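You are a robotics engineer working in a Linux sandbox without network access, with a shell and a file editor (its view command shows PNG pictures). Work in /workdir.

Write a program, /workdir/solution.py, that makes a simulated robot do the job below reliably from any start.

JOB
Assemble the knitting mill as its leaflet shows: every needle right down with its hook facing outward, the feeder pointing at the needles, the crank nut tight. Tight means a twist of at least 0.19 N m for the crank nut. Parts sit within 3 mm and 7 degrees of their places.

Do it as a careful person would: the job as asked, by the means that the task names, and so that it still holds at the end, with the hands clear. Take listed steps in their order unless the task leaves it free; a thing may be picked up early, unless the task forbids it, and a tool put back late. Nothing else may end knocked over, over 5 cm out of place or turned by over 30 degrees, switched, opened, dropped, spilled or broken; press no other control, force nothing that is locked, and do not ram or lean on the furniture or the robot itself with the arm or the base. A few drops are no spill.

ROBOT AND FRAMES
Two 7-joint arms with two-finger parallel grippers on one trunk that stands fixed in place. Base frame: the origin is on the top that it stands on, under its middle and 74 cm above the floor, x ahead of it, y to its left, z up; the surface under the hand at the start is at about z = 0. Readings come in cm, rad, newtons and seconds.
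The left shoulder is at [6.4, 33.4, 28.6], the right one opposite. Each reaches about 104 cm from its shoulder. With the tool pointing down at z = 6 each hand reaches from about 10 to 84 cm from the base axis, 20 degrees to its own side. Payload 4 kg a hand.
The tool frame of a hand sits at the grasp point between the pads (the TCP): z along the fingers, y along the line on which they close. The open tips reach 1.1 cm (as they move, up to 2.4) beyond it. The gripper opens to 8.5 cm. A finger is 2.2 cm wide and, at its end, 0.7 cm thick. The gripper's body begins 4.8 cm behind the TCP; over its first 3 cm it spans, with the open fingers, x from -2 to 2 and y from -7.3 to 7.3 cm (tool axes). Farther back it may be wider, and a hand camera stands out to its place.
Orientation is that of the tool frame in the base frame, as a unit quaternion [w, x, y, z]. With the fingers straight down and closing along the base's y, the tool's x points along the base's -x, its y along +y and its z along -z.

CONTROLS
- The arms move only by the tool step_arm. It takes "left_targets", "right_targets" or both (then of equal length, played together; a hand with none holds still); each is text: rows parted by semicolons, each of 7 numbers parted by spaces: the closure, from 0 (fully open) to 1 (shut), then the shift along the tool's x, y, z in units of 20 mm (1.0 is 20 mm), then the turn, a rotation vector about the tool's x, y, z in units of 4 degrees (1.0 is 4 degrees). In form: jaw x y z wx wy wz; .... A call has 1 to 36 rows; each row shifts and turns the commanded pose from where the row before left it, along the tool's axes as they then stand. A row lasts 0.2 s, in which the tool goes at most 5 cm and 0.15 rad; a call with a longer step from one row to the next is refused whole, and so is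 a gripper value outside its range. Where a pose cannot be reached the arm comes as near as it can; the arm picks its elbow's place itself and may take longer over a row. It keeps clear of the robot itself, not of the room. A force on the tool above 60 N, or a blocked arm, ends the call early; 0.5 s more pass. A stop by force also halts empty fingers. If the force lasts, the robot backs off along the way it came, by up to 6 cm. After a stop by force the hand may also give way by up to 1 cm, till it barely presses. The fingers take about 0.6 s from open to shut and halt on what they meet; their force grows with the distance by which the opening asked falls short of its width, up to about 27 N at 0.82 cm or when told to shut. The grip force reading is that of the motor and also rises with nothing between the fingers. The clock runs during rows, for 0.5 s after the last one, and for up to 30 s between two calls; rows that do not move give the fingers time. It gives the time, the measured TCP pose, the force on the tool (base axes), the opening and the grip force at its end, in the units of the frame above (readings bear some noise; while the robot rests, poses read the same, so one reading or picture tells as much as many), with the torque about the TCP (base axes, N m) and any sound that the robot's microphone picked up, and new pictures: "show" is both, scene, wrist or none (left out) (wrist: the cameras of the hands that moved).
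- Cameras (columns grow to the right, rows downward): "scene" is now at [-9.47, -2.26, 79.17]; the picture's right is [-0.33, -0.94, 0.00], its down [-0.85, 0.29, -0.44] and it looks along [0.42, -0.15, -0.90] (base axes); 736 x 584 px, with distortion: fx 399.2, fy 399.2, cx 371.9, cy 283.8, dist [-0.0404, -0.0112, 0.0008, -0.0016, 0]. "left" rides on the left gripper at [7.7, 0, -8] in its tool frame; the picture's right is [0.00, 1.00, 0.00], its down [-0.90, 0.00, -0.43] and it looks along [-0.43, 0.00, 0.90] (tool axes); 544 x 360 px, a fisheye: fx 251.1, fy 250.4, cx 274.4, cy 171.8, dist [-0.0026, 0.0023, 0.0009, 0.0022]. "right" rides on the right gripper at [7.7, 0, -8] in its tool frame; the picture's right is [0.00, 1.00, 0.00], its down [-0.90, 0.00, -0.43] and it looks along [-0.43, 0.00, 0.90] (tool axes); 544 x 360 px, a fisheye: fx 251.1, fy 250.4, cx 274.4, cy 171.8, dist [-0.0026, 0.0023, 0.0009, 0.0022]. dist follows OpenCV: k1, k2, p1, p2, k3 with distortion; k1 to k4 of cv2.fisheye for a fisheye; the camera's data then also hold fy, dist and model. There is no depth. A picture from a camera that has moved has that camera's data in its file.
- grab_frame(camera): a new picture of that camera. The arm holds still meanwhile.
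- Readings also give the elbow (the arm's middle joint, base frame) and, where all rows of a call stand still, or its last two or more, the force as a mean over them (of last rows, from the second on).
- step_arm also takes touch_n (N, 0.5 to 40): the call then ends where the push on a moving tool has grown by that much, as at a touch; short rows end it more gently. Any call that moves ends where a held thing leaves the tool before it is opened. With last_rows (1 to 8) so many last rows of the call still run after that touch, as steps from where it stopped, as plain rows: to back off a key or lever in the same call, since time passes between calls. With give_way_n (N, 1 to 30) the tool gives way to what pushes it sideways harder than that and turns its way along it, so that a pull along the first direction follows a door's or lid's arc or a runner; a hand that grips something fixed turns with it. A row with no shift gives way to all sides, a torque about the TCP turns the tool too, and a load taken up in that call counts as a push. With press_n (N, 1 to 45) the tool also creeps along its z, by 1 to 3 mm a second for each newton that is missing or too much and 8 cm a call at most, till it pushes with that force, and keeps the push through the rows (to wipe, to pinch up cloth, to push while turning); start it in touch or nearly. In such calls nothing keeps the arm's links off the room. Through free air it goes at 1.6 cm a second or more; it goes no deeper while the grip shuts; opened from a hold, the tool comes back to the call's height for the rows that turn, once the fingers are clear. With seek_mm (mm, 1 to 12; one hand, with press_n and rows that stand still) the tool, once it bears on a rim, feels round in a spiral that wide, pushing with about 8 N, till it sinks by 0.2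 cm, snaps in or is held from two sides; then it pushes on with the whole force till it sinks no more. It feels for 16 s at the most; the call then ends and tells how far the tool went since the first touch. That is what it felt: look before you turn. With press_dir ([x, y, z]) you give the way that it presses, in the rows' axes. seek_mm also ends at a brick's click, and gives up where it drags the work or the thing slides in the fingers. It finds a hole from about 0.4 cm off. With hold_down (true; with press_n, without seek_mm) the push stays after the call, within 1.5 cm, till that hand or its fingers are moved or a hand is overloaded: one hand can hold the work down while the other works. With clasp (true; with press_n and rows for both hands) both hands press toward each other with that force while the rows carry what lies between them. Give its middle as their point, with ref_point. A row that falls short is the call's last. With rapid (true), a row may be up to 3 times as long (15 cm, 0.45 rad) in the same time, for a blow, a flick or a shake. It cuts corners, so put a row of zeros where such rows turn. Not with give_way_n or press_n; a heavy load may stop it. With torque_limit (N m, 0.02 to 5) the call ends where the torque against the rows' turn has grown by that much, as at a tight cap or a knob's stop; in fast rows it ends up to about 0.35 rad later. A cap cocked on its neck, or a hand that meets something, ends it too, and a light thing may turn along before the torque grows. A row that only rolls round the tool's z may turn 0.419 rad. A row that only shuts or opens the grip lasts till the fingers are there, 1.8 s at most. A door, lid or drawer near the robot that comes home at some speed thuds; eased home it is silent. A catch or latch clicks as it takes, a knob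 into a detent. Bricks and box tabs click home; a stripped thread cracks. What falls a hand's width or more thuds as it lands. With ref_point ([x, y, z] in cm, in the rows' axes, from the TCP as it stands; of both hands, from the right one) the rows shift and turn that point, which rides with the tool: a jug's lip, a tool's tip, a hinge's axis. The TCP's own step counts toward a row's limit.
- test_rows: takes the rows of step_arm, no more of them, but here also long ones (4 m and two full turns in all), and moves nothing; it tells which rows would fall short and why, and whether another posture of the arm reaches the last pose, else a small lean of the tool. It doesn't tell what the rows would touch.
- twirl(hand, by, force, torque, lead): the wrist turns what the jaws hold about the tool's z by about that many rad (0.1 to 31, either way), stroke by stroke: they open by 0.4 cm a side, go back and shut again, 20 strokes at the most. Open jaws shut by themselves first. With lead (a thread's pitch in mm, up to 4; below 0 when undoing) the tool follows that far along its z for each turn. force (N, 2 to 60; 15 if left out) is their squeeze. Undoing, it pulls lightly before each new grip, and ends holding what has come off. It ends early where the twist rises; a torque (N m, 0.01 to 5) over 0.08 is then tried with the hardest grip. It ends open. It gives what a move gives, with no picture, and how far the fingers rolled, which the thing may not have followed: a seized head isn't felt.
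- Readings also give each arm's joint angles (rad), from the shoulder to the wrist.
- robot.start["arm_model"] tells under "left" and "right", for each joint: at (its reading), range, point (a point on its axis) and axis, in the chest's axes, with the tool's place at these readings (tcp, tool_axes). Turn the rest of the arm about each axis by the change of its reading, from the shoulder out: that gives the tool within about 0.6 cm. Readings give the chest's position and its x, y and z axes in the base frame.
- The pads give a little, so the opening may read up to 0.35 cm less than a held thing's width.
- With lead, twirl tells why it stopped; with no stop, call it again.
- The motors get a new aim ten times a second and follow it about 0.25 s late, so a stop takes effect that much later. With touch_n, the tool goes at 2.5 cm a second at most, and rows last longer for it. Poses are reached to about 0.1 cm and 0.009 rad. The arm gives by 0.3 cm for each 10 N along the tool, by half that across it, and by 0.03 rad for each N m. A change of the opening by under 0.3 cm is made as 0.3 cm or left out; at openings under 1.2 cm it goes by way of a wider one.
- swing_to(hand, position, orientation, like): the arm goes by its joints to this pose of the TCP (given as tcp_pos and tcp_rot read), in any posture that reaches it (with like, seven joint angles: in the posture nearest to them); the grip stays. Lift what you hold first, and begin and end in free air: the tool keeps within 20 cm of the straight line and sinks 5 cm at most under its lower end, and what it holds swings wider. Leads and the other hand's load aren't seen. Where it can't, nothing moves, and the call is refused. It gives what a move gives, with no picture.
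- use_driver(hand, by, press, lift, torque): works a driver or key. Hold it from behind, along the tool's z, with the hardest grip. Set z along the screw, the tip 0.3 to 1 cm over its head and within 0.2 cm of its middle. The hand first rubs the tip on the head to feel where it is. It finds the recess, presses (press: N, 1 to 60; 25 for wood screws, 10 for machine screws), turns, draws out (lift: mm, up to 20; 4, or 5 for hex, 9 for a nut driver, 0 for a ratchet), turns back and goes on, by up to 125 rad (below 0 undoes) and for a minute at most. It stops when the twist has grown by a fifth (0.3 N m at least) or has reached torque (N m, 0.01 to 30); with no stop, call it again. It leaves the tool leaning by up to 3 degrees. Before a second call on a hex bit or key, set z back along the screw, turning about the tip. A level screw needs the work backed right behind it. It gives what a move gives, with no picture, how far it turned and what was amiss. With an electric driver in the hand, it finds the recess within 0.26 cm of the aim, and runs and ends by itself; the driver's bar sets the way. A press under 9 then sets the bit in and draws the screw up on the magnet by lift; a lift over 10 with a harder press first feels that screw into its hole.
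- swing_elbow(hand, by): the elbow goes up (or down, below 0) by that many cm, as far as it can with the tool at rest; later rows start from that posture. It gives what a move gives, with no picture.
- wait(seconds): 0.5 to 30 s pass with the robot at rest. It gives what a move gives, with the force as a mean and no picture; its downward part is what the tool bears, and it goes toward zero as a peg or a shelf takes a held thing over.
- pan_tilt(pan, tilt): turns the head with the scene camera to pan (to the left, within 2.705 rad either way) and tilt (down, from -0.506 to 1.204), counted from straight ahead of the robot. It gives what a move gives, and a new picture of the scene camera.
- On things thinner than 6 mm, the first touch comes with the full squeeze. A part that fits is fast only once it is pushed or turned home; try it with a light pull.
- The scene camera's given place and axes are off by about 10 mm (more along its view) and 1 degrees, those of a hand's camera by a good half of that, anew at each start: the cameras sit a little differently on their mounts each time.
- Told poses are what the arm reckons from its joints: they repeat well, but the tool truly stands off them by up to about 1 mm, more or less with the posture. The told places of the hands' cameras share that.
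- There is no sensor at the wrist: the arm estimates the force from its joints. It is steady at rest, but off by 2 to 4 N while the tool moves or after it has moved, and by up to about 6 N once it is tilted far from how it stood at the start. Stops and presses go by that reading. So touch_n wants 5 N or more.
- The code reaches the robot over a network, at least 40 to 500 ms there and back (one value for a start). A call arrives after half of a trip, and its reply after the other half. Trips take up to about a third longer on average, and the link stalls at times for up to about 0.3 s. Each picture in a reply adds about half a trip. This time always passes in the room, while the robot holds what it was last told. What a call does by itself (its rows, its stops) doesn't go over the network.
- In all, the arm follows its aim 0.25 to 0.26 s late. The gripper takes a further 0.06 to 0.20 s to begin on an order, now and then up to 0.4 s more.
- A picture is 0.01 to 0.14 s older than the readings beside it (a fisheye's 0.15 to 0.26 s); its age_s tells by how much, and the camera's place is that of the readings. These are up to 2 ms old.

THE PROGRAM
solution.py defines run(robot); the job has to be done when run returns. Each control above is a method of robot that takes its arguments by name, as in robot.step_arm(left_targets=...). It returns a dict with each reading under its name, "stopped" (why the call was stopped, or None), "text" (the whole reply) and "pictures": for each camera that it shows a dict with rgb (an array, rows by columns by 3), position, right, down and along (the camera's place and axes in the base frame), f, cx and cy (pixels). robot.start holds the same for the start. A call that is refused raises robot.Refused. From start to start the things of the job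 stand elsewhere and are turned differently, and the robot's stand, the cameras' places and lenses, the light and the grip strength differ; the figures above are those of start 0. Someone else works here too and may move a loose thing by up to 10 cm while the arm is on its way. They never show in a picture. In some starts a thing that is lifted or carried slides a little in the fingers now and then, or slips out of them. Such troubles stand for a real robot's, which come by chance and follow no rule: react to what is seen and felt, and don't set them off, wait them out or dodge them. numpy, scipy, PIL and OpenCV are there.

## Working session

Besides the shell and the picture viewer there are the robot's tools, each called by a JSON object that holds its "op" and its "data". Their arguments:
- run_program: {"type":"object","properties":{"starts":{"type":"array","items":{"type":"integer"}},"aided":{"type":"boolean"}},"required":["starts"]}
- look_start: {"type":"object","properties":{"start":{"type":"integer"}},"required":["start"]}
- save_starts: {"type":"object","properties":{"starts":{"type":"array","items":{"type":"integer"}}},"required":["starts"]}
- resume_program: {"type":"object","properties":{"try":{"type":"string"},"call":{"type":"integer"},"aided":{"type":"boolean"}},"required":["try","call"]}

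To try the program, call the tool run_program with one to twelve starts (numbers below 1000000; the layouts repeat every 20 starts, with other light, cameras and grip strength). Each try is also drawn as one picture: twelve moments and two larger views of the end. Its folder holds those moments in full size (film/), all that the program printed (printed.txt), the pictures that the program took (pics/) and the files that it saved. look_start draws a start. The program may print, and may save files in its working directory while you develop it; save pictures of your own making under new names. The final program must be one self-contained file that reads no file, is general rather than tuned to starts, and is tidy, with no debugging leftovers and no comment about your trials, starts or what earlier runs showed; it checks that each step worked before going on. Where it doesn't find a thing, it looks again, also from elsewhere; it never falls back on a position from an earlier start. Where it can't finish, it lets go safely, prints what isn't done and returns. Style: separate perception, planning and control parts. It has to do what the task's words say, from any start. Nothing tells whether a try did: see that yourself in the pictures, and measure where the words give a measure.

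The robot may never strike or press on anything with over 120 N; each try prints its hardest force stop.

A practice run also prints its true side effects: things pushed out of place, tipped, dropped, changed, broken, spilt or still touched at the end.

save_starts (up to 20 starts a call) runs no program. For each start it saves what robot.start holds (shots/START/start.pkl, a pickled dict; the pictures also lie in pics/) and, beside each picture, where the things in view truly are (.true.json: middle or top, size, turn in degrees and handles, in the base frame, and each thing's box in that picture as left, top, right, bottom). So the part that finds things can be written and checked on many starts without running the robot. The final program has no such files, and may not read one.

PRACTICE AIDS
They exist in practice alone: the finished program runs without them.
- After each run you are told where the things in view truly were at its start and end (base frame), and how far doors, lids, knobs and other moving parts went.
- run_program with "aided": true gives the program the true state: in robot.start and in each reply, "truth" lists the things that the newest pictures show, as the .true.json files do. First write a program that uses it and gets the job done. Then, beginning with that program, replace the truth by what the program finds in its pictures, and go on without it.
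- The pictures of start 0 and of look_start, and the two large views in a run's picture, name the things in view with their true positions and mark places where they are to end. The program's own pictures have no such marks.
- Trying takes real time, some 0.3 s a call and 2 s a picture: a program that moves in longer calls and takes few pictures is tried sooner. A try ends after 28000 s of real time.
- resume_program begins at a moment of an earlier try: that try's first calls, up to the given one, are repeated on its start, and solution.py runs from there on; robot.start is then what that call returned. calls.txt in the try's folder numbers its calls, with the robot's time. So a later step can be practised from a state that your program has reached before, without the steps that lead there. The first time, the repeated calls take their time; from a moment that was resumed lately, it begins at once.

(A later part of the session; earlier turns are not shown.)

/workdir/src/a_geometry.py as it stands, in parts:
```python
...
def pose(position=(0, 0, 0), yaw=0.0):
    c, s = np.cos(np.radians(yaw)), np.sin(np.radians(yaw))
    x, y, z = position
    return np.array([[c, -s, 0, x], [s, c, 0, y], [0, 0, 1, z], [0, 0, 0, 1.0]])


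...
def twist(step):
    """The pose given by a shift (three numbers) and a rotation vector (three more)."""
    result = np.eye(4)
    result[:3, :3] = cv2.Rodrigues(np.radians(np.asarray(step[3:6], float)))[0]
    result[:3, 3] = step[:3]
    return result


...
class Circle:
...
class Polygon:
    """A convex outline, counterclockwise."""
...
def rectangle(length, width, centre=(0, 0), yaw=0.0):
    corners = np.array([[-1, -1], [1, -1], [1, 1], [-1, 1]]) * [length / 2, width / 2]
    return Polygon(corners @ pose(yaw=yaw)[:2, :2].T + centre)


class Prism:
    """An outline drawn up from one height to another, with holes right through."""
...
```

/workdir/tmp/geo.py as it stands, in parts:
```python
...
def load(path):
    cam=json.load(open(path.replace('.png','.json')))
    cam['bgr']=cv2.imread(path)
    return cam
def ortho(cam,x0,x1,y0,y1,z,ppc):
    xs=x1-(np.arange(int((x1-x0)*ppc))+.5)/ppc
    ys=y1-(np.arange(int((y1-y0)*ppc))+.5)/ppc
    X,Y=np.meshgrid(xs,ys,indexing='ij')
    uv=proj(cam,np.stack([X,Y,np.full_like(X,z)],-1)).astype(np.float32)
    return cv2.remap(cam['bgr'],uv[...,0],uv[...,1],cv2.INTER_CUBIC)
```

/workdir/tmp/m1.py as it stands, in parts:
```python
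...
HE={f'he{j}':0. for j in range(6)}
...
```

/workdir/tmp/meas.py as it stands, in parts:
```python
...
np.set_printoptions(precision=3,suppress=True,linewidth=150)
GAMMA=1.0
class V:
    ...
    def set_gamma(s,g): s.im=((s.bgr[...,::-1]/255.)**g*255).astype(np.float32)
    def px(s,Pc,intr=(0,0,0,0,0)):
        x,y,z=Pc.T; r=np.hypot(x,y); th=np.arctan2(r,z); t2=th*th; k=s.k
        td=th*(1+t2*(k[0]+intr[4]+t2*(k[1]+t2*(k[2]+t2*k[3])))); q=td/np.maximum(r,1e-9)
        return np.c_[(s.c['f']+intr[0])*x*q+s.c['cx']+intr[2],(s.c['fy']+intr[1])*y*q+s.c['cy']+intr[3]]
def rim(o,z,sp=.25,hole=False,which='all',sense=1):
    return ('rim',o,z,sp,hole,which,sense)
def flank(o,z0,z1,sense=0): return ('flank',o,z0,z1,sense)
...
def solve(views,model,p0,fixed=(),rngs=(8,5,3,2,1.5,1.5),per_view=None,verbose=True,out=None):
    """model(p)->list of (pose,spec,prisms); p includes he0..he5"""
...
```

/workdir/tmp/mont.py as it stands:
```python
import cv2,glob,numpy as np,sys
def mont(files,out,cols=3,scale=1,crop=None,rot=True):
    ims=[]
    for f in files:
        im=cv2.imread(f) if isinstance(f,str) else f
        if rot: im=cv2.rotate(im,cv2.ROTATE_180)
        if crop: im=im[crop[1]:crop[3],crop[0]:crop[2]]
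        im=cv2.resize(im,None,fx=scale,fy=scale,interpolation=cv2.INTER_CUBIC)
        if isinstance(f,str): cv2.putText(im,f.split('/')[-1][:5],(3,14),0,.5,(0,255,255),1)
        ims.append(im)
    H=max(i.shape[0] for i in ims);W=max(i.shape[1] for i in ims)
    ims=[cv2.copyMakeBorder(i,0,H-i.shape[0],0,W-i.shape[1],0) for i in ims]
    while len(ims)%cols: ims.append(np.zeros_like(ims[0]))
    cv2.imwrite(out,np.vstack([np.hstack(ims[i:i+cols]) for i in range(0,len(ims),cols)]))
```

View /workdir/tmp/left.png

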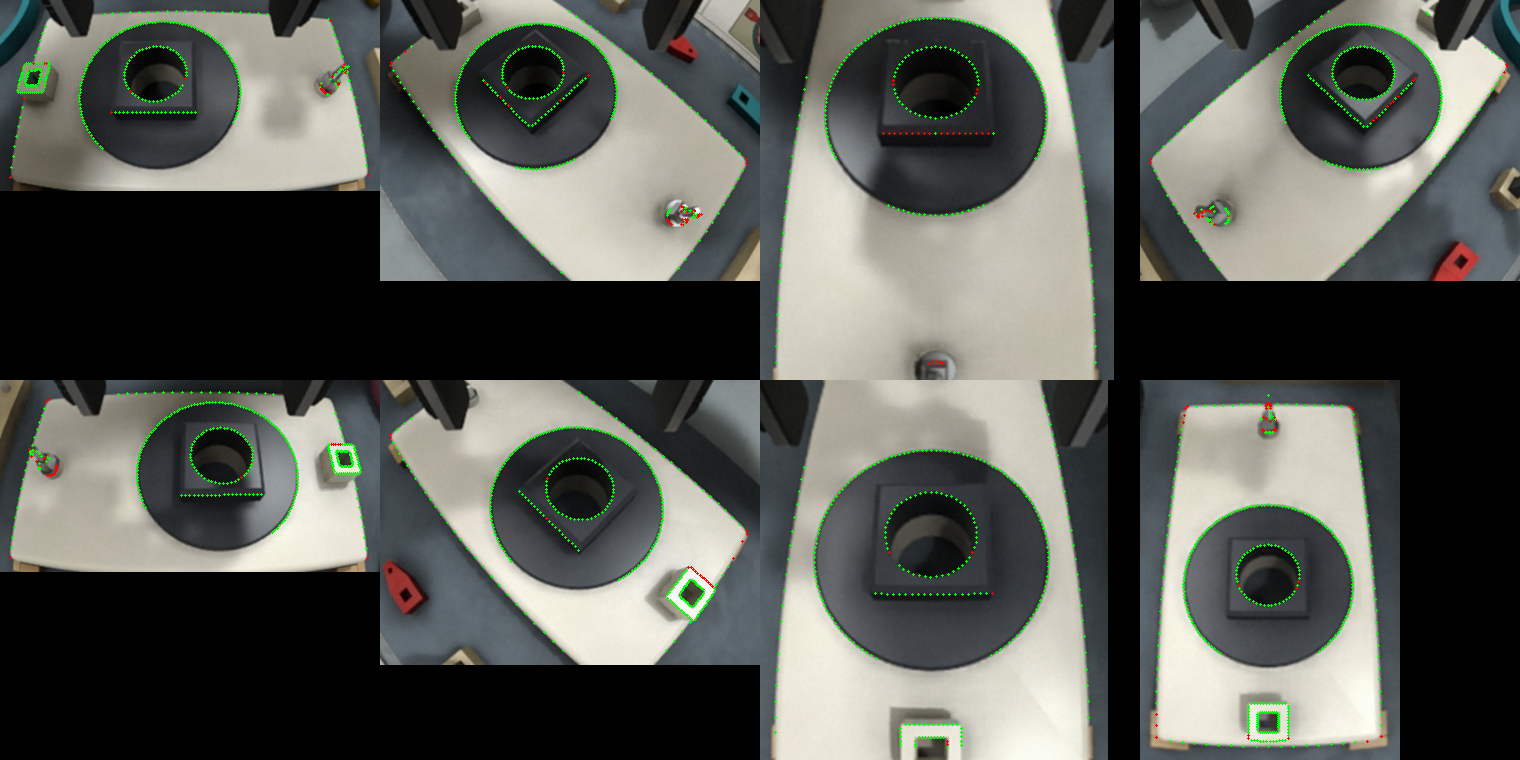

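```bash
cd /workdir; cat > tmp/m2.py <<'EOF'
exec(open('/workdir/tmp/m1.py').read().split("if __name__")[0])
C=json.load(open('tmp/cal2.json'))
def gauge(p,zd):
    p=dict(p); d=zd-p['zd']
    for k in ('zd','zs','zb','zh','zc','zq','zo'): p[k]+=d
    p['he1']+=d*.4305; p['he2']-=d*.9026
    return p
def basef(p):
    z=p['zd']; disc=Circle(p['rd']); sock=rectangle(p['si'],p['si'],(0,p['sy'])); so=rectangle(p['so'],p['so'],(0,p['sy']))
    hub=Prism(rectangle(p['hub'],p['hub']),z,z+p['hh'])
    return [(pose((p['x'],p['y'],0),p['yaw']),[rim(disc,z,which='far',sense=-1),rim(disc,z-p['dt'],which='near',sense=-1),rim(sock,z+p['hs'],.15,hole=True),
       rim(so,z+p['hs'],.2,sense=0),rim(hub.outline,z+p['hh'],which='near'),rim(Circle(p['bore']),z+p['hh'],hole=True)],[hub,Prism(so,2,z+p['hs']-.01)])]
def rc(p):
    ro,ri=Circle(p['ro']),Circle(p['ri']); co,ci=Circle(p['co']),Circle(p['ci'])
    sl=[rectangle(p['sl'],p['sw'],p['sr']*np.array([np.cos(a),np.sin(a)]),np.degrees(a)) for a in np.arange(12)*np.pi/6]
    sq=rectangle(p['cq'],p['cq'])
    return basef(p)+[(pose((p['rx'],p['ry'],0)),[rim(ro,p['rz'],sense=0),rim(ri,p['rz'],hole=True,sense=0),rim(ro,p['rb'],which='near',sense=0),rim(ri,p['rb'],hole=True,which='near',sense=0)],[Prism(ro,p['rb'],p['rz'],[ri])]),
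      (pose((p['cx'],p['cy'],0),p['cyaw']),[rim(co,p['cz'],sense=0),rim(ci,p['cz'],hole=True),rim(sq,p['cf'],hole=True)]+[rim(s,p['cz'],.15,hole=True) for s in sl],[Prism(co,1.1,p['cz'],[ci])])]
if __name__=='__main__':
    L=gauge(C['left'],4.6)
    fs=sorted(glob.glob('runs/004_start2/pics/*left.png'))[1:16]+sorted(glob.glob('runs/003_start2/pics/*left.png'))[1:]+sorted(glob.glob('runs/002_start2/pics/*left.png'))[-6:]
    views=[V(f) for f in fs]; views=views[15:20]+views[-3:-1]+views[:15]+views[20:-3]
    p={k:L[k] for k in ['x','y','yaw','rd','zd','sy','si','so','hub','bore']+list(HE)}
    p.update(dt=.32,hs=1.41,hh=2.02,rx=41.5,ry=25.1,ro=6.8,ri=5.85,rz=3.7,rb=1.1,cx=21.1,cy=29.2,cyaw=61,co=5.7,ci=3.9,cz=6.7,sl=1.0,sw=.7,sr=4.8,cq=5.5,cf=3.1)
    p=solve(views,rc,p,fixed=('rz','rb','sl','sw'),rngs=(5,5,4,3))
    p=solve(views,rc,p,fixed=(),rngs=(3,2,2))
    p=solve(views,rc,p,fixed=(),rngs=(2,2,1.5,1.5),per_view=[.05,.05,.05,.05,.05,.05],out='tmp/a.png')
    json.dump(p,open('tmp/left2.json','w'))
    p['bias']=0
    solve(views,rc,p,fixed=(),rngs=(1.5,1.5),per_view=[.05,.05,.05,.05,.05,.05])
    for v in views: v.set_gamma(2.2)
    solve(views,rc,p,fixed=(),rngs=(1.5,1.5),per_view=[.05,.05,.05,.05,.05,.05])
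    for v in views: v.set_gamma(1)
    p.update(df=0,dfy=0,dcx=0,dcy=0,dk=0)
    solve(views,rc,p,fixed=(),rngs=(1.5,1.5),per_view=[.05,.05,.05,.05,.05,.05])
EOF
time python3 tmp/m2.py
```

```text
n 11229 mad 0.37 x=32.093(0.002) y=3.603(0.002) yaw=0.089(0.019) rd=5.759(0.003) zd=4.643(0.007) sy=9.192(0.003) si=1.248(0.006) so=2.378(0.005) hub=5.387(0.006) bore=1.960(0.002) he0=-0.123(0.003) he1=0.145(0.005) he2=0.056(0.003) he3=-0.005(0.010) he4=-0.138(0.006) he5=-0.163(0.006) dt=0.333(0.011) hs=1.414(0.007) hh=2.026(0.007) rx=41.527(0.003) ry=25.109(0.003) ro=6.801(0.002) ri=5.817(0.002) cx=21.134(0.002) cy=29.152(0.002) cyaw=60.956(0.025) co=5.671(0.002) ci=3.868(0.002) cz=6.653(0.005) sr=4.808(0.003) cq=5.265(0.007) cf=3.076(0.017)
n 11151 mad 0.296 x=32.094(0.002) y=3.602(0.002) yaw=0.107(0.020) rd=5.757(0.003) zd=4.681(0.011) sy=9.189(0.004) si=1.248(0.006) so=2.379(0.005) hub=5.381(0.007) bore=1.959(0.002) he0=-0.125(0.003) he1=0.161(0.005) he2=0.027(0.008) he3=-0.008(0.011) he4=-0.135(0.007) he5=-0.158(0.006) dt=0.335(0.012) hs=1.413(0.008) hh=2.033(0.008) rx=41.527(0.003) ry=25.108(0.003) ro=6.807(0.002) ri=5.813(0.002) rz=3.727(0.010) rb=1.174(0.011) cx=21.138(0.003) cy=29.147(0.002) cyaw=61.003(0.018) co=5.664(0.003) ci=3.861(0.002) cz=6.711(0.009) sl=0.910(0.004) sw=0.609(0.003) sr=4.798(0.002) cq=5.266(0.008) cf=3.099(0.019)
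n 11117 mad 0.18056 x=32.088(0.012) y=3.588(0.012) yaw=0.071(0.050) rd=5.756(0.006) zd=4.769(0.130) sy=9.193(0.008) si=1.243(0.006) so=2.382(0.006) hub=5.378(0.009) bore=1.960(0.003) he0=-0.116(0.014) he1=0.168(0.057) he2=-0.057(0.115) he3=-0.100(0.026) he4=-0.166(0.026) he5=-0.140(0.042) dt=0.339(0.014) hs=1.407(0.010) hh=2.022(0.008) rx=41.541(0.021) ry=25.098(0.022) ro=6.813(0.007) ri=5.821(0.006) rz=3.813(0.130) rb=1.263(0.130) cx=21.153(0.024) cy=29.157(0.023) cyaw=60.979(0.051) co=5.665(0.008) ci=3.865(0.006) cz=6.802(0.129) sl=0.912(0.004) sw=0.609(0.003) sr=4.804(0.007) cq=5.269(0.011) cf=3.192(0.132)
n 11088 mad 0.17464 x=32.087(0.012) y=3.589(0.012) yaw=0.076(0.050) rd=5.776(0.007) zd=4.782(0.130) sy=9.194(0.008) si=1.289(0.009) so=2.382(0.006) hub=5.341(0.010) bore=1.980(0.004) he0=-0.118(0.014) he1=0.165(0.057) he2=-0.061(0.115) he3=-0.104(0.026) he4=-0.160(0.026) he5=-0.143(0.042) dt=0.365(0.014) hs=1.396(0.010) hh=2.010(0.009) rx=41.539(0.021) ry=25.101(0.022) ro=6.813(0.007) ri=5.821(0.006) rz=3.815(0.130) rb=1.266(0.130) cx=21.151(0.024) cy=29.154(0.023) cyaw=60.990(0.051) co=5.665(0.008) ci=3.881(0.006) cz=6.803(0.129) sl=0.945(0.006) sw=0.641(0.006) sr=4.805(0.006) cq=5.305(0.012) cf=3.197(0.132) bias=0.243(0.037)
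n 9792 mad 0.14208 x=32.090(0.012) y=3.590(0.012) yaw=0.094(0.050) rd=5.783(0.007) zd=4.783(0.130) sy=9.193(0.008) si=1.308(0.009) so=2.347(0.005) hub=5.341(0.014) bore=1.991(0.004) he0=-0.112(0.014) he1=0.167(0.057) he2=-0.059(0.116) he3=-0.097(0.027) he4=-0.173(0.026) he5=-0.150(0.042) dt=0.383(0.015) hs=1.394(0.010) hh=2.014(0.009) rx=41.536(0.021) ry=25.103(0.023) ro=6.793(0.007) ri=5.849(0.006) rz=3.832(0.130) rb=1.192(0.131) cx=21.152(0.024) cy=29.158(0.023) cyaw=61.001(0.051) co=5.645(0.008) ci=3.879(0.006) cz=6.800(0.130) sl=0.969(0.006) sw=0.666(0.006) sr=4.803(0.007) cq=5.323(0.015) cf=3.188(0.133) bias=-0.010(0.037)
n 11126 mad 0.16872 x=32.087(0.012) y=3.597(0.012) yaw=0.086(0.050) rd=5.774(0.007) zd=4.779(0.130) sy=9.192(0.008) si=1.288(0.009) so=2.382(0.006) hub=5.345(0.010) bore=1.980(0.004) he0=-0.124(0.014) he1=0.168(0.057) he2=-0.130(0.119) he3=-0.153(0.056) he4=-0.234(0.089) he5=-0.155(0.043) dt=0.374(0.014) hs=1.395(0.010) hh=2.013(0.009) rx=41.536(0.022) ry=25.089(0.022) ro=6.807(0.007) ri=5.815(0.006) rz=3.800(0.130) rb=1.248(0.131) cx=21.147(0.024) cy=29.138(0.023) cyaw=60.998(0.052) co=5.671(0.008) ci=3.885(0.006) cz=6.794(0.130) sl=0.946(0.006) sw=0.641(0.006) sr=4.811(0.007) cq=5.308(0.013) cf=3.174(0.132) bias=0.240(0.037) df=1.091(0.300) dfy=0.835(0.333) dcx=-0.363(0.398) dcy=0.253(0.209) dk=-0.002(0.001)
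real	0m34.073s
user	0m37.708s
sys	0m0.172s
```

View /workdir/tmp/a.png

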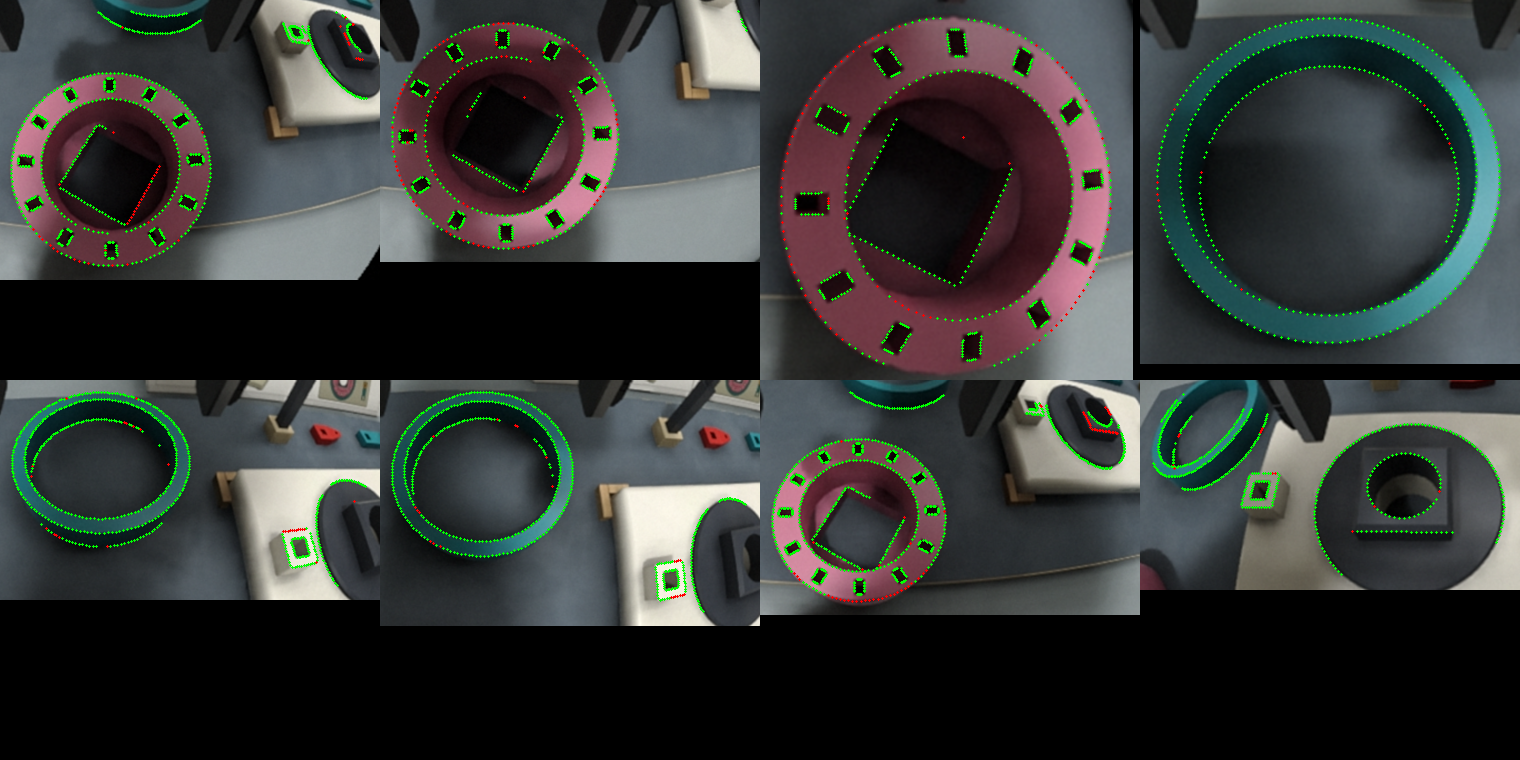

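```bash
cd /workdir
sed -i 's/^GAMMA=1.0/GAMMA=2.2/; s/(b>4)/(b>2)/' tmp/meas.py
cat > tmp/m3.py <<'EOF'
exec(open('/workdir/tmp/m2.py').read().split("if __name__")[0])
L=json.load(open('tmp/left2.json'))
fs=sorted(glob.glob('runs/003_start2/pics/*right.png'))[1:]
views=[V(f) for f in fs]
B=dict(x=32.09,y=3.59,yaw=0,rd=5.78,zd=4.7,sy=9.2,si=1.3,so=2.35,hub=5.3,bore=2.,dt=.4,hs=1.4,hh=2.0)
Rr=gauge(C['right'],4.7); H={k:Rr[k] for k in HE}
def feeder(p):
    o=Polygon([(p['f0'],-p['fw']),(p['f1'],-p['fw']),(p['f2'],-p['fn']),(p['f2'],p['fn']),(p['f1'],p['fw']),(p['f0'],p['fw'])])
    h=rectangle(p['fh'],p['fh']); e=Circle(p['fr'],(p['fe'],0))
    return [(pose((p['fx'],p['fy'],0),p['fyaw']),[rim(o,p['fz'],.15,sense=0),rim(o,p['fb'],.15,which='near',sense=0),rim(h,p['fz'],.15,True),rim(e,p['fz'],.1,True)],[Prism(o,1.1,p['fz'])])]
def crank(p):
    o=rectangle(p['k1']-p['k0'],p['kw'],((p['k1']+p['k0'])/2,0)); h=rectangle(p['kh'],p['kh']); k=Circle(p['kr'],(p['ke'],0))
    return [(pose((p['kx'],p['ky'],0),p['kyaw']),[rim(o,p['kz'],.15,sense=0),rim(o,p['fb'],.15,which='near',sense=0),rim(h,p['kz'],.15,True),flank(k,p['kz'],p['kz']+2,1),rim(k,p['kt'],.1,which='far')],[Prism(o,1.1,p['kz']),Prism(k,p['kz'],p['kt'])])]
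def nut(p):
    o=Circle(p['nr']);h=Circle(p['nh'])
    return [(pose((p['nx'],p['ny'],0)),[rim(o,p['nz'],.15),rim(o,p['fb'],.15,which='near',sense=0),rim(h,p['nz'],.1,True)],[Prism(o,1.1,p['nz'])])]
def small(p): return feeder(p)+crank(p)+nut(p)+basef(p)
if __name__=='__main__':
    from geo import *
    v=views[12]; c=dict(v.c); T=v.T@twist([H[f'he{j}'] for j in range(6)]); 
    def o(v,x0,x1,y0,y1,z,s):
        c=dict(v.c); T=v.T@twist([H[f'he{j}'] for j in range(6)]); c.update(right=T[:3,0],down=T[:3,1],along=T[:3,2],position=T[:3,3],bgr=v.bgr); return ortho(c,x0,x1,y0,y1,z,s)
    a=o(views[12],43,50,-23,2,2.1,50); b=o(views[16],43,50,-23,2,2.3,50)
    for im in (a,b):
        for k in range(26): cv2.line(im,(k*50,0),(k*50,8),(0,255,255)); cv2.putText(im,str(2-k),(k*50,20),0,.4,(0,255,255))
    cv2.imwrite('tmp/a.png',np.vstack([a,b])); print(H)
EOF
python3 tmp/m3.py
```

```text
Traceback (most recent call last):
  File "/workdir/tmp/m3.py", line 1, in <module>
    exec(open('/workdir/tmp/m2.py').read().split("if __name__")[0])
    ~~~~^^^^^^^^^^^^^^^^^^^^^^^^^^^^^^^^^^^^^^^^^^^^^^^^^^^^^^^^^^^
  File "<string>", line 1
    exec(open('/workdir/tmp/m1.py').read().split("
                                                 ^
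SyntaxError: unterminated string literal (detected at line 1)
```

View /workdir/tmp/a.png

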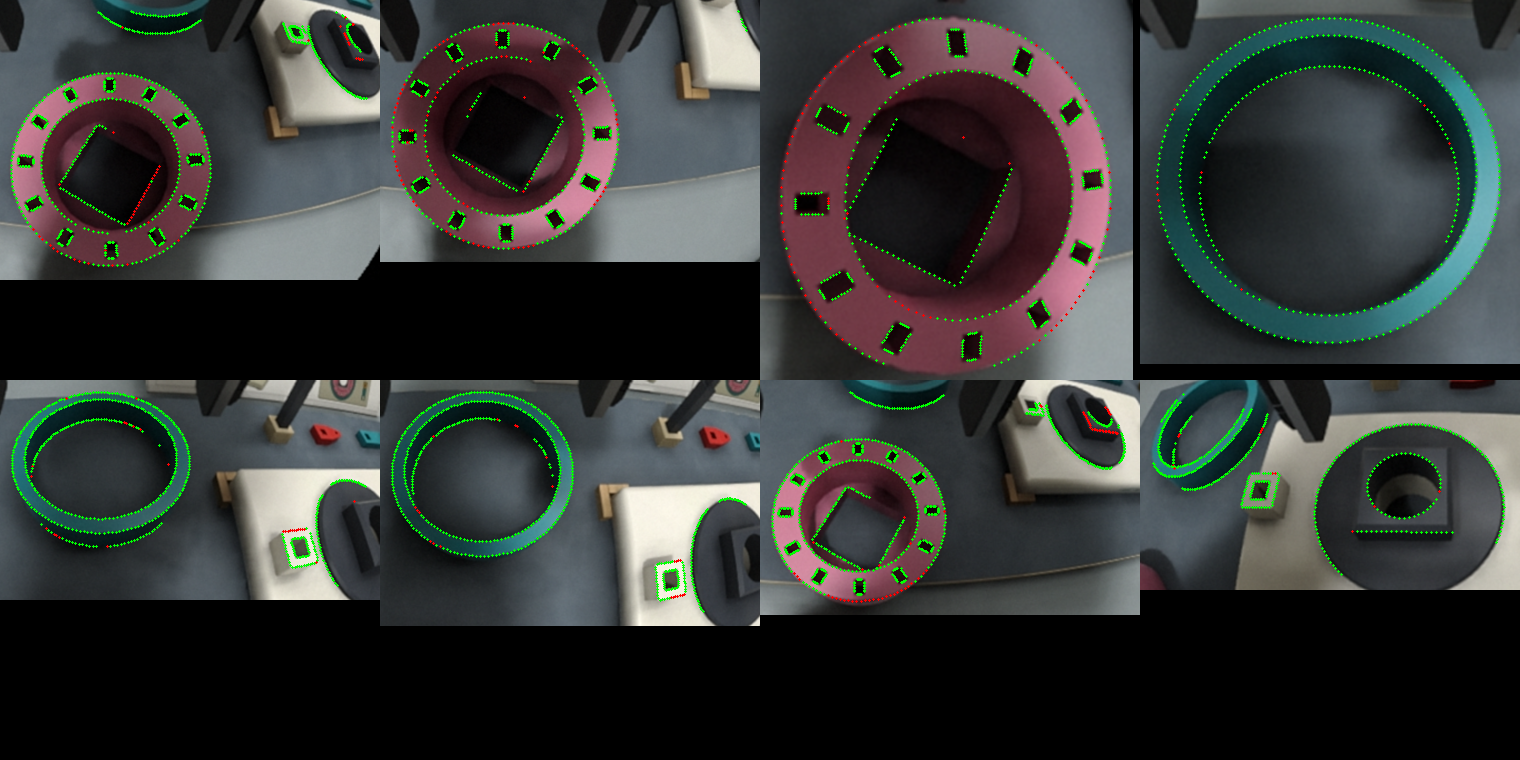

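```bash
cd /workdir; sed -i '1s/.*/from m1 import */' tmp/m2.py; sed -i '1s/.*/from m2 import */' tmp/m3.py; rm tmp/a.png; python3 tmp/m3.py
```

```text
{'he0': -0.3025125892048416, 'he1': 0.040032833621142294, 'he2': -0.5343407253204937, 'he3': 0.009663334898175006, 'he4': 0.13858201875902423, 'he5': -0.22748094643470806}
```

View /workdir/tmp/a.png

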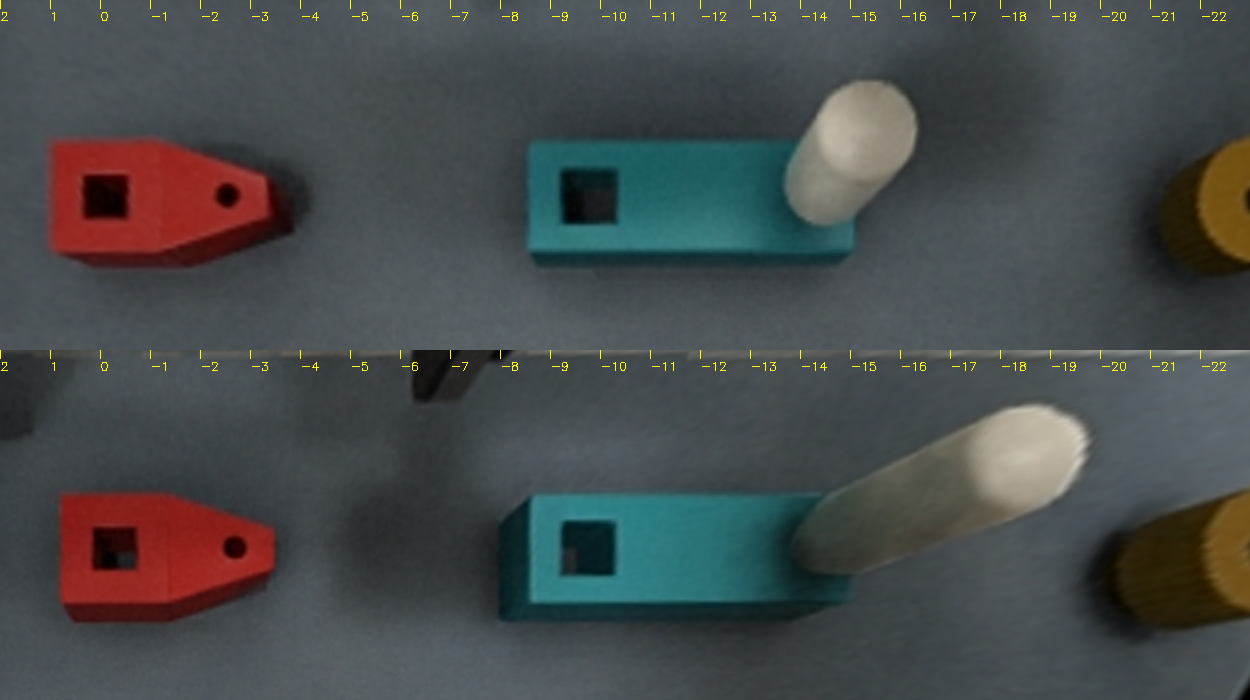

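```bash
cd /workdir; cat > tmp/m4.py <<'EOF'
from m3 import *
p=dict(B,**H)
p.update(fx=46,fy=-.3,fyaw=-90,f0=-1.1,f1=1.1,f2=3.2,fw=1.1,fn=.4,fh=.9,fr=.25,fe=2.4,fz=2.3,fb=1.1,kx=46,ky=-9.8,kyaw=-90,k0=-1.2,k1=5.3,kw=2.2,kh=1.1,kr=.75,ke=4.6,kz=2.15,kt=4.8,nx=46,ny=-22.4,nr=1.2,nh=.27,nz=2.5)
vs=views[11:]
fx=[k for k in B if k not in('x','y','zd','yaw')]
p=solve(vs,small,p,fixed=fx+list(H),rngs=(5,4,3,2))
p=solve(vs,small,p,fixed=fx+['zd'],rngs=(2,2,1.5,1.5),per_view=[.05,.05,.05,.05,.05,.05])
json.dump(p,open('tmp/right2.json','w'))
H={k:p[k] for k in H}
def shaft(p):
    sq=rectangle(p['sq'],p['sq']); stud=Circle(p['rs']); col=Circle(p['rc'])
    return [(pose((p['tx'],p['ty'],0)),[flank(stud,p['zq']+.3,p['zt']-.1,0),rim(stud,p['zt'],.1,which='far',sense=0),rim(sq,p['zq'],.15,sense=0),flank(sq,p['zc'],p['zq']),rim(sq,p['zc'],.15,which='near',sense=0),rim(col,p['zc'],.15,sense=0),rim(col,4.3,.15,which='near',sense=0)],
       [Prism(sq,p['zc'],p['zq']),Prism(stud,p['zq'],p['zt'])])]
vs=[views[i] for i in (0,2,7,8,9,10,19,20)]
q=solve(vs,shaft,dict(H,tx=32.05,ty=-9.5,sq=1.,rs=.3,rc=.8,zc=5.1,zq=6.2,zt=7.8),fixed=list(H)+['rs','sq','rc'],rngs=(5,4,3,2))
q=solve(vs,shaft,q,fixed=list(H),rngs=(2,2,1.5,1.5),per_view=[.03,.03,.03,.02,.02,.02],out='tmp/s.png')
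def mast(p):
    a=rectangle(p['mw'],p['mw']); b=rectangle(p['pw'],p['pw']); h=rectangle(p['hw'],p['hw'])
    return [(pose((p['mx'],p['my'],0)),[flank(a,p['hz']+.2,p['mz'],-1),flank(b,p['mz']+.1,p['pz'],-1),rim(b,p['pz'],.15,sense=0),rim(a,p['mz'],.15,sense=0),rim(h,p['hz'],.15),rim(a,p['hz'],.15,which='near',sense=-1)],[Prism(a,1.1,p['mz']),Prism(b,p['mz'],p['pz'])])]
vs=[views[i] for i in (15,17,18,19)]
q=solve(vs,mast,dict(H,mx=46,my=6.6,mw=1.2,pw=.8,mz=9.7,pz=10.8,hw=2.2,hz=2.6),fixed=list(H),rngs=(4,3,3,2,1.5,1.5),per_view=[.03,.03,.03,.02,.02,.02],out='tmp/t.png')
def rack(p):
    o=rectangle(p['rl'],p['rw'])
    parts=[(pose((p['rx'],p['ry'],0),p['ryaw']),[rim(o,p['rz'],.5)],[])]
    n=rectangle(p['nt'],p['nw'])
    for i in range(4):
        for j in range(3):
            parts.append((pose((p['nx']+4.5*(i-1.5),p['ny']+5*(j-1),0)),[flank(n,p['rz']+.1,6.6,0),rim(n,p['rz'],.15,which='near',sense=0)],[Prism(n,1.1,8.9)]))
    return parts
vs=[views[i] for i in (0,1,2,4,5,6,7)]
q=solve(vs,rack,dict(H,rx=28.25,ry=-24.9,ryaw=0,rl=17,rw=13.5,rz=3.6,nx=28.25,ny=-24.9,nt=.6,nw=.9),fixed=list(H)+['nt','nw','nx','ny'],rngs=(12,8,5,3,2))
q=solve(vs,rack,q,fixed=list(H),rngs=(2,2,1.5,1.5),per_view=[.03,.03,.03,.02,.02,.02],out='tmp/u.png')
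a=cv2.imread('tmp/s.png')[:380];b=cv2.imread('tmp/t.png');c=cv2.imread('tmp/u.png')[:380]
from mont import mont
mont([a,b,c],'tmp/a.png',1,1,None,False)
EOF
python3 tmp/m4.py
```

```text
n 4757 mad 0.3996 x=32.000(0.003) y=3.698(0.003) yaw=0.169(0.035) zd=4.715(0.004) fx=45.967(0.004) fy=-0.304(0.006) fyaw=-89.843(0.112) f0=-1.066(0.007) f1=1.051(0.026) f2=3.151(0.009) fw=1.066(0.004) fn=0.365(0.008) fh=0.923(0.008) fr=0.240(0.005) fe=2.396(0.009) fz=2.328(0.008) fb=1.046(0.008) kx=45.989(0.003) ky=-9.792(0.005) kyaw=-90.049(0.052) k0=-1.155(0.007) k1=5.236(0.012) kw=2.135(0.004) kh=1.145(0.007) kr=0.777(0.004) ke=4.477(0.007) kz=2.259(0.006) kt=5.072(0.010) nx=45.818(0.005) ny=-22.820(0.008) nr=1.217(0.004) nh=0.334(0.006) nz=2.558(0.011)
n 4697 mad 0.17612 x=32.130(0.300) y=2.055(3.118) yaw=0.040(0.094) he0=-1.938(3.119) he1=0.136(0.267) he2=-0.477(0.141) he3=-0.044(0.056) he4=0.109(0.056) he5=-0.131(0.080) fx=46.097(0.297) fy=-1.951(3.118) fyaw=-89.962(0.130) f0=-1.066(0.007) f1=1.050(0.021) f2=3.161(0.010) fw=1.070(0.003) fn=0.367(0.007) fh=0.922(0.008) fr=0.242(0.005) fe=2.396(0.009) fz=2.304(0.019) fb=1.078(0.023) kx=46.090(0.297) ky=-11.425(3.117) kyaw=-90.095(0.101) k0=-1.152(0.007) k1=5.228(0.013) kw=2.122(0.005) kh=1.139(0.007) kr=0.777(0.004) ke=4.483(0.010) kz=2.295(0.021) kt=5.096(0.021) nx=45.887(0.298) ny=-24.392(3.116) nr=1.209(0.004) nh=0.334(0.006) nz=2.629(0.025)
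n 628 mad 1.27724 tx=32.027(0.006) ty=-9.671(0.005) zc=5.246(0.013) zq=6.191(0.012) zt=7.980(0.019)
n 554 mad 0.8495199999999999 tx=32.021(0.015) ty=-9.681(0.014) sq=0.967(0.010) rs=0.295(0.007) rc=0.750(0.007) zc=5.274(0.021) zq=6.194(0.019) zt=8.068(0.022)
n 125 mad 0.34632 mx=46.055(0.034) my=6.902(0.033) mw=1.396(0.027) pw=0.932(0.027) mz=9.372(0.053) pz=10.877(0.050) hw=2.261(0.033) hz=2.917(0.079)
n 2063 mad 1.31128 rx=28.213(0.007) ry=-25.077(0.012) ryaw=-0.063(0.063) rl=17.072(0.015) rw=13.390(0.024) rz=3.608(0.010)
n 1849 mad 0.8066000000000001 rx=28.276(0.014) ry=-25.037(0.018) ryaw=-0.038(0.065) rl=17.208(0.017) rw=13.455(0.028) rz=3.446(0.017) nx=28.251(0.012) ny=-24.907(0.012) nt=0.637(0.006) nw=0.825(0.007)
```

View /workdir/tmp/a.png

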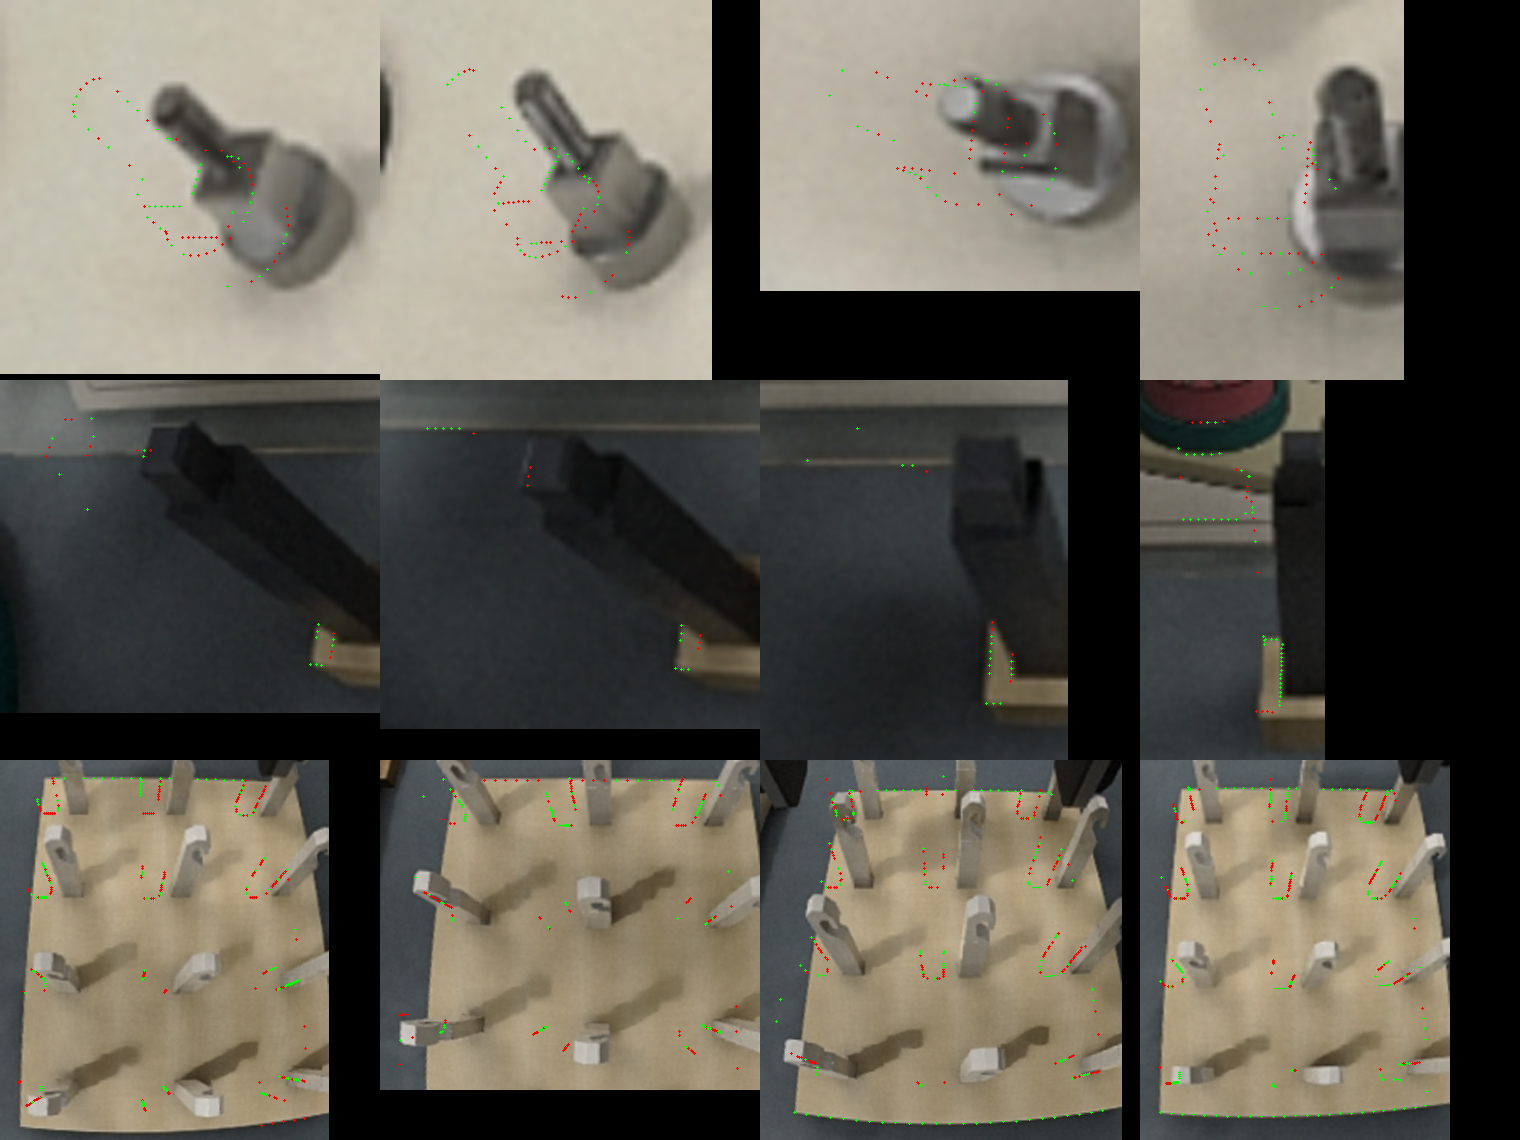

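```bash
cd /workdir; sed -i "s/p=solve(vs,small,p,fixed=fx+\['zd'\],/p=solve(vs,small,p,fixed=fx+['zd','he0','he1'],/" tmp/m4.py; sed -i 's/(b>2)/(b>.5)/' tmp/meas.py; python3 tmp/m4.py
```

```text
n 4888 mad 0.40404 x=31.999(0.003) y=3.698(0.002) yaw=0.168(0.035) zd=4.714(0.004) fx=45.967(0.004) fy=-0.304(0.006) fyaw=-89.846(0.112) f0=-1.067(0.007) f1=1.051(0.026) f2=3.150(0.009) fw=1.066(0.004) fn=0.366(0.008) fh=0.923(0.008) fr=0.240(0.005) fe=2.396(0.009) fz=2.329(0.008) fb=1.049(0.008) kx=45.988(0.003) ky=-9.792(0.005) kyaw=-90.012(0.051) k0=-1.154(0.007) k1=5.242(0.011) kw=2.136(0.004) kh=1.144(0.007) kr=0.778(0.004) ke=4.478(0.007) kz=2.259(0.006) kt=5.068(0.010) nx=45.816(0.005) ny=-22.817(0.008) nr=1.218(0.004) nh=0.334(0.006) nz=2.562(0.010)
n 4818 mad 0.18056 x=32.027(0.025) y=3.691(0.020) yaw=0.048(0.093) he2=-0.525(0.021) he3=-0.056(0.054) he4=0.107(0.055) he5=-0.133(0.080) fx=45.994(0.024) fy=-0.316(0.025) fyaw=-89.965(0.130) f0=-1.066(0.007) f1=1.050(0.021) f2=3.162(0.010) fw=1.070(0.003) fn=0.367(0.007) fh=0.922(0.008) fr=0.242(0.005) fe=2.396(0.009) fz=2.306(0.019) fb=1.082(0.022) kx=45.988(0.025) ky=-9.791(0.025) kyaw=-90.092(0.100) k0=-1.152(0.007) k1=5.231(0.013) kw=2.123(0.005) kh=1.139(0.007) kr=0.778(0.004) ke=4.484(0.010) kz=2.297(0.021) kt=5.097(0.021) nx=45.785(0.038) ny=-22.760(0.039) nr=1.209(0.004) nh=0.334(0.006) nz=2.630(0.024)
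n 694 mad 0.74296 tx=32.019(0.004) ty=-9.122(0.004) zc=5.082(0.011) zq=6.223(0.010) zt=7.701(0.014)
n 693 mad 0.31228 tx=32.031(0.014) ty=-9.113(0.013) sq=1.009(0.007) rs=0.298(0.005) rc=0.877(0.006) zc=5.153(0.014) zq=6.173(0.014) zt=7.688(0.017)
n 662 mad 0.26936 mx=46.041(0.028) my=6.719(0.023) mw=1.229(0.006) pw=0.824(0.009) mz=9.537(0.046) pz=10.629(0.042) hw=2.386(0.014) hz=2.706(0.067)
n 2997 mad 1.08632 rx=28.270(0.005) ry=-24.768(0.003) ryaw=-0.049(0.032) rl=17.472(0.010) rw=13.957(0.007) rz=3.130(0.007)
n 2991 mad 0.25751999999999997 rx=28.289(0.013) ry=-24.766(0.012) ryaw=-0.074(0.033) rl=17.533(0.010) rw=14.015(0.008) rz=3.043(0.014) nx=28.273(0.012) ny=-24.776(0.012) nt=0.605(0.004) nw=0.918(0.004)
```

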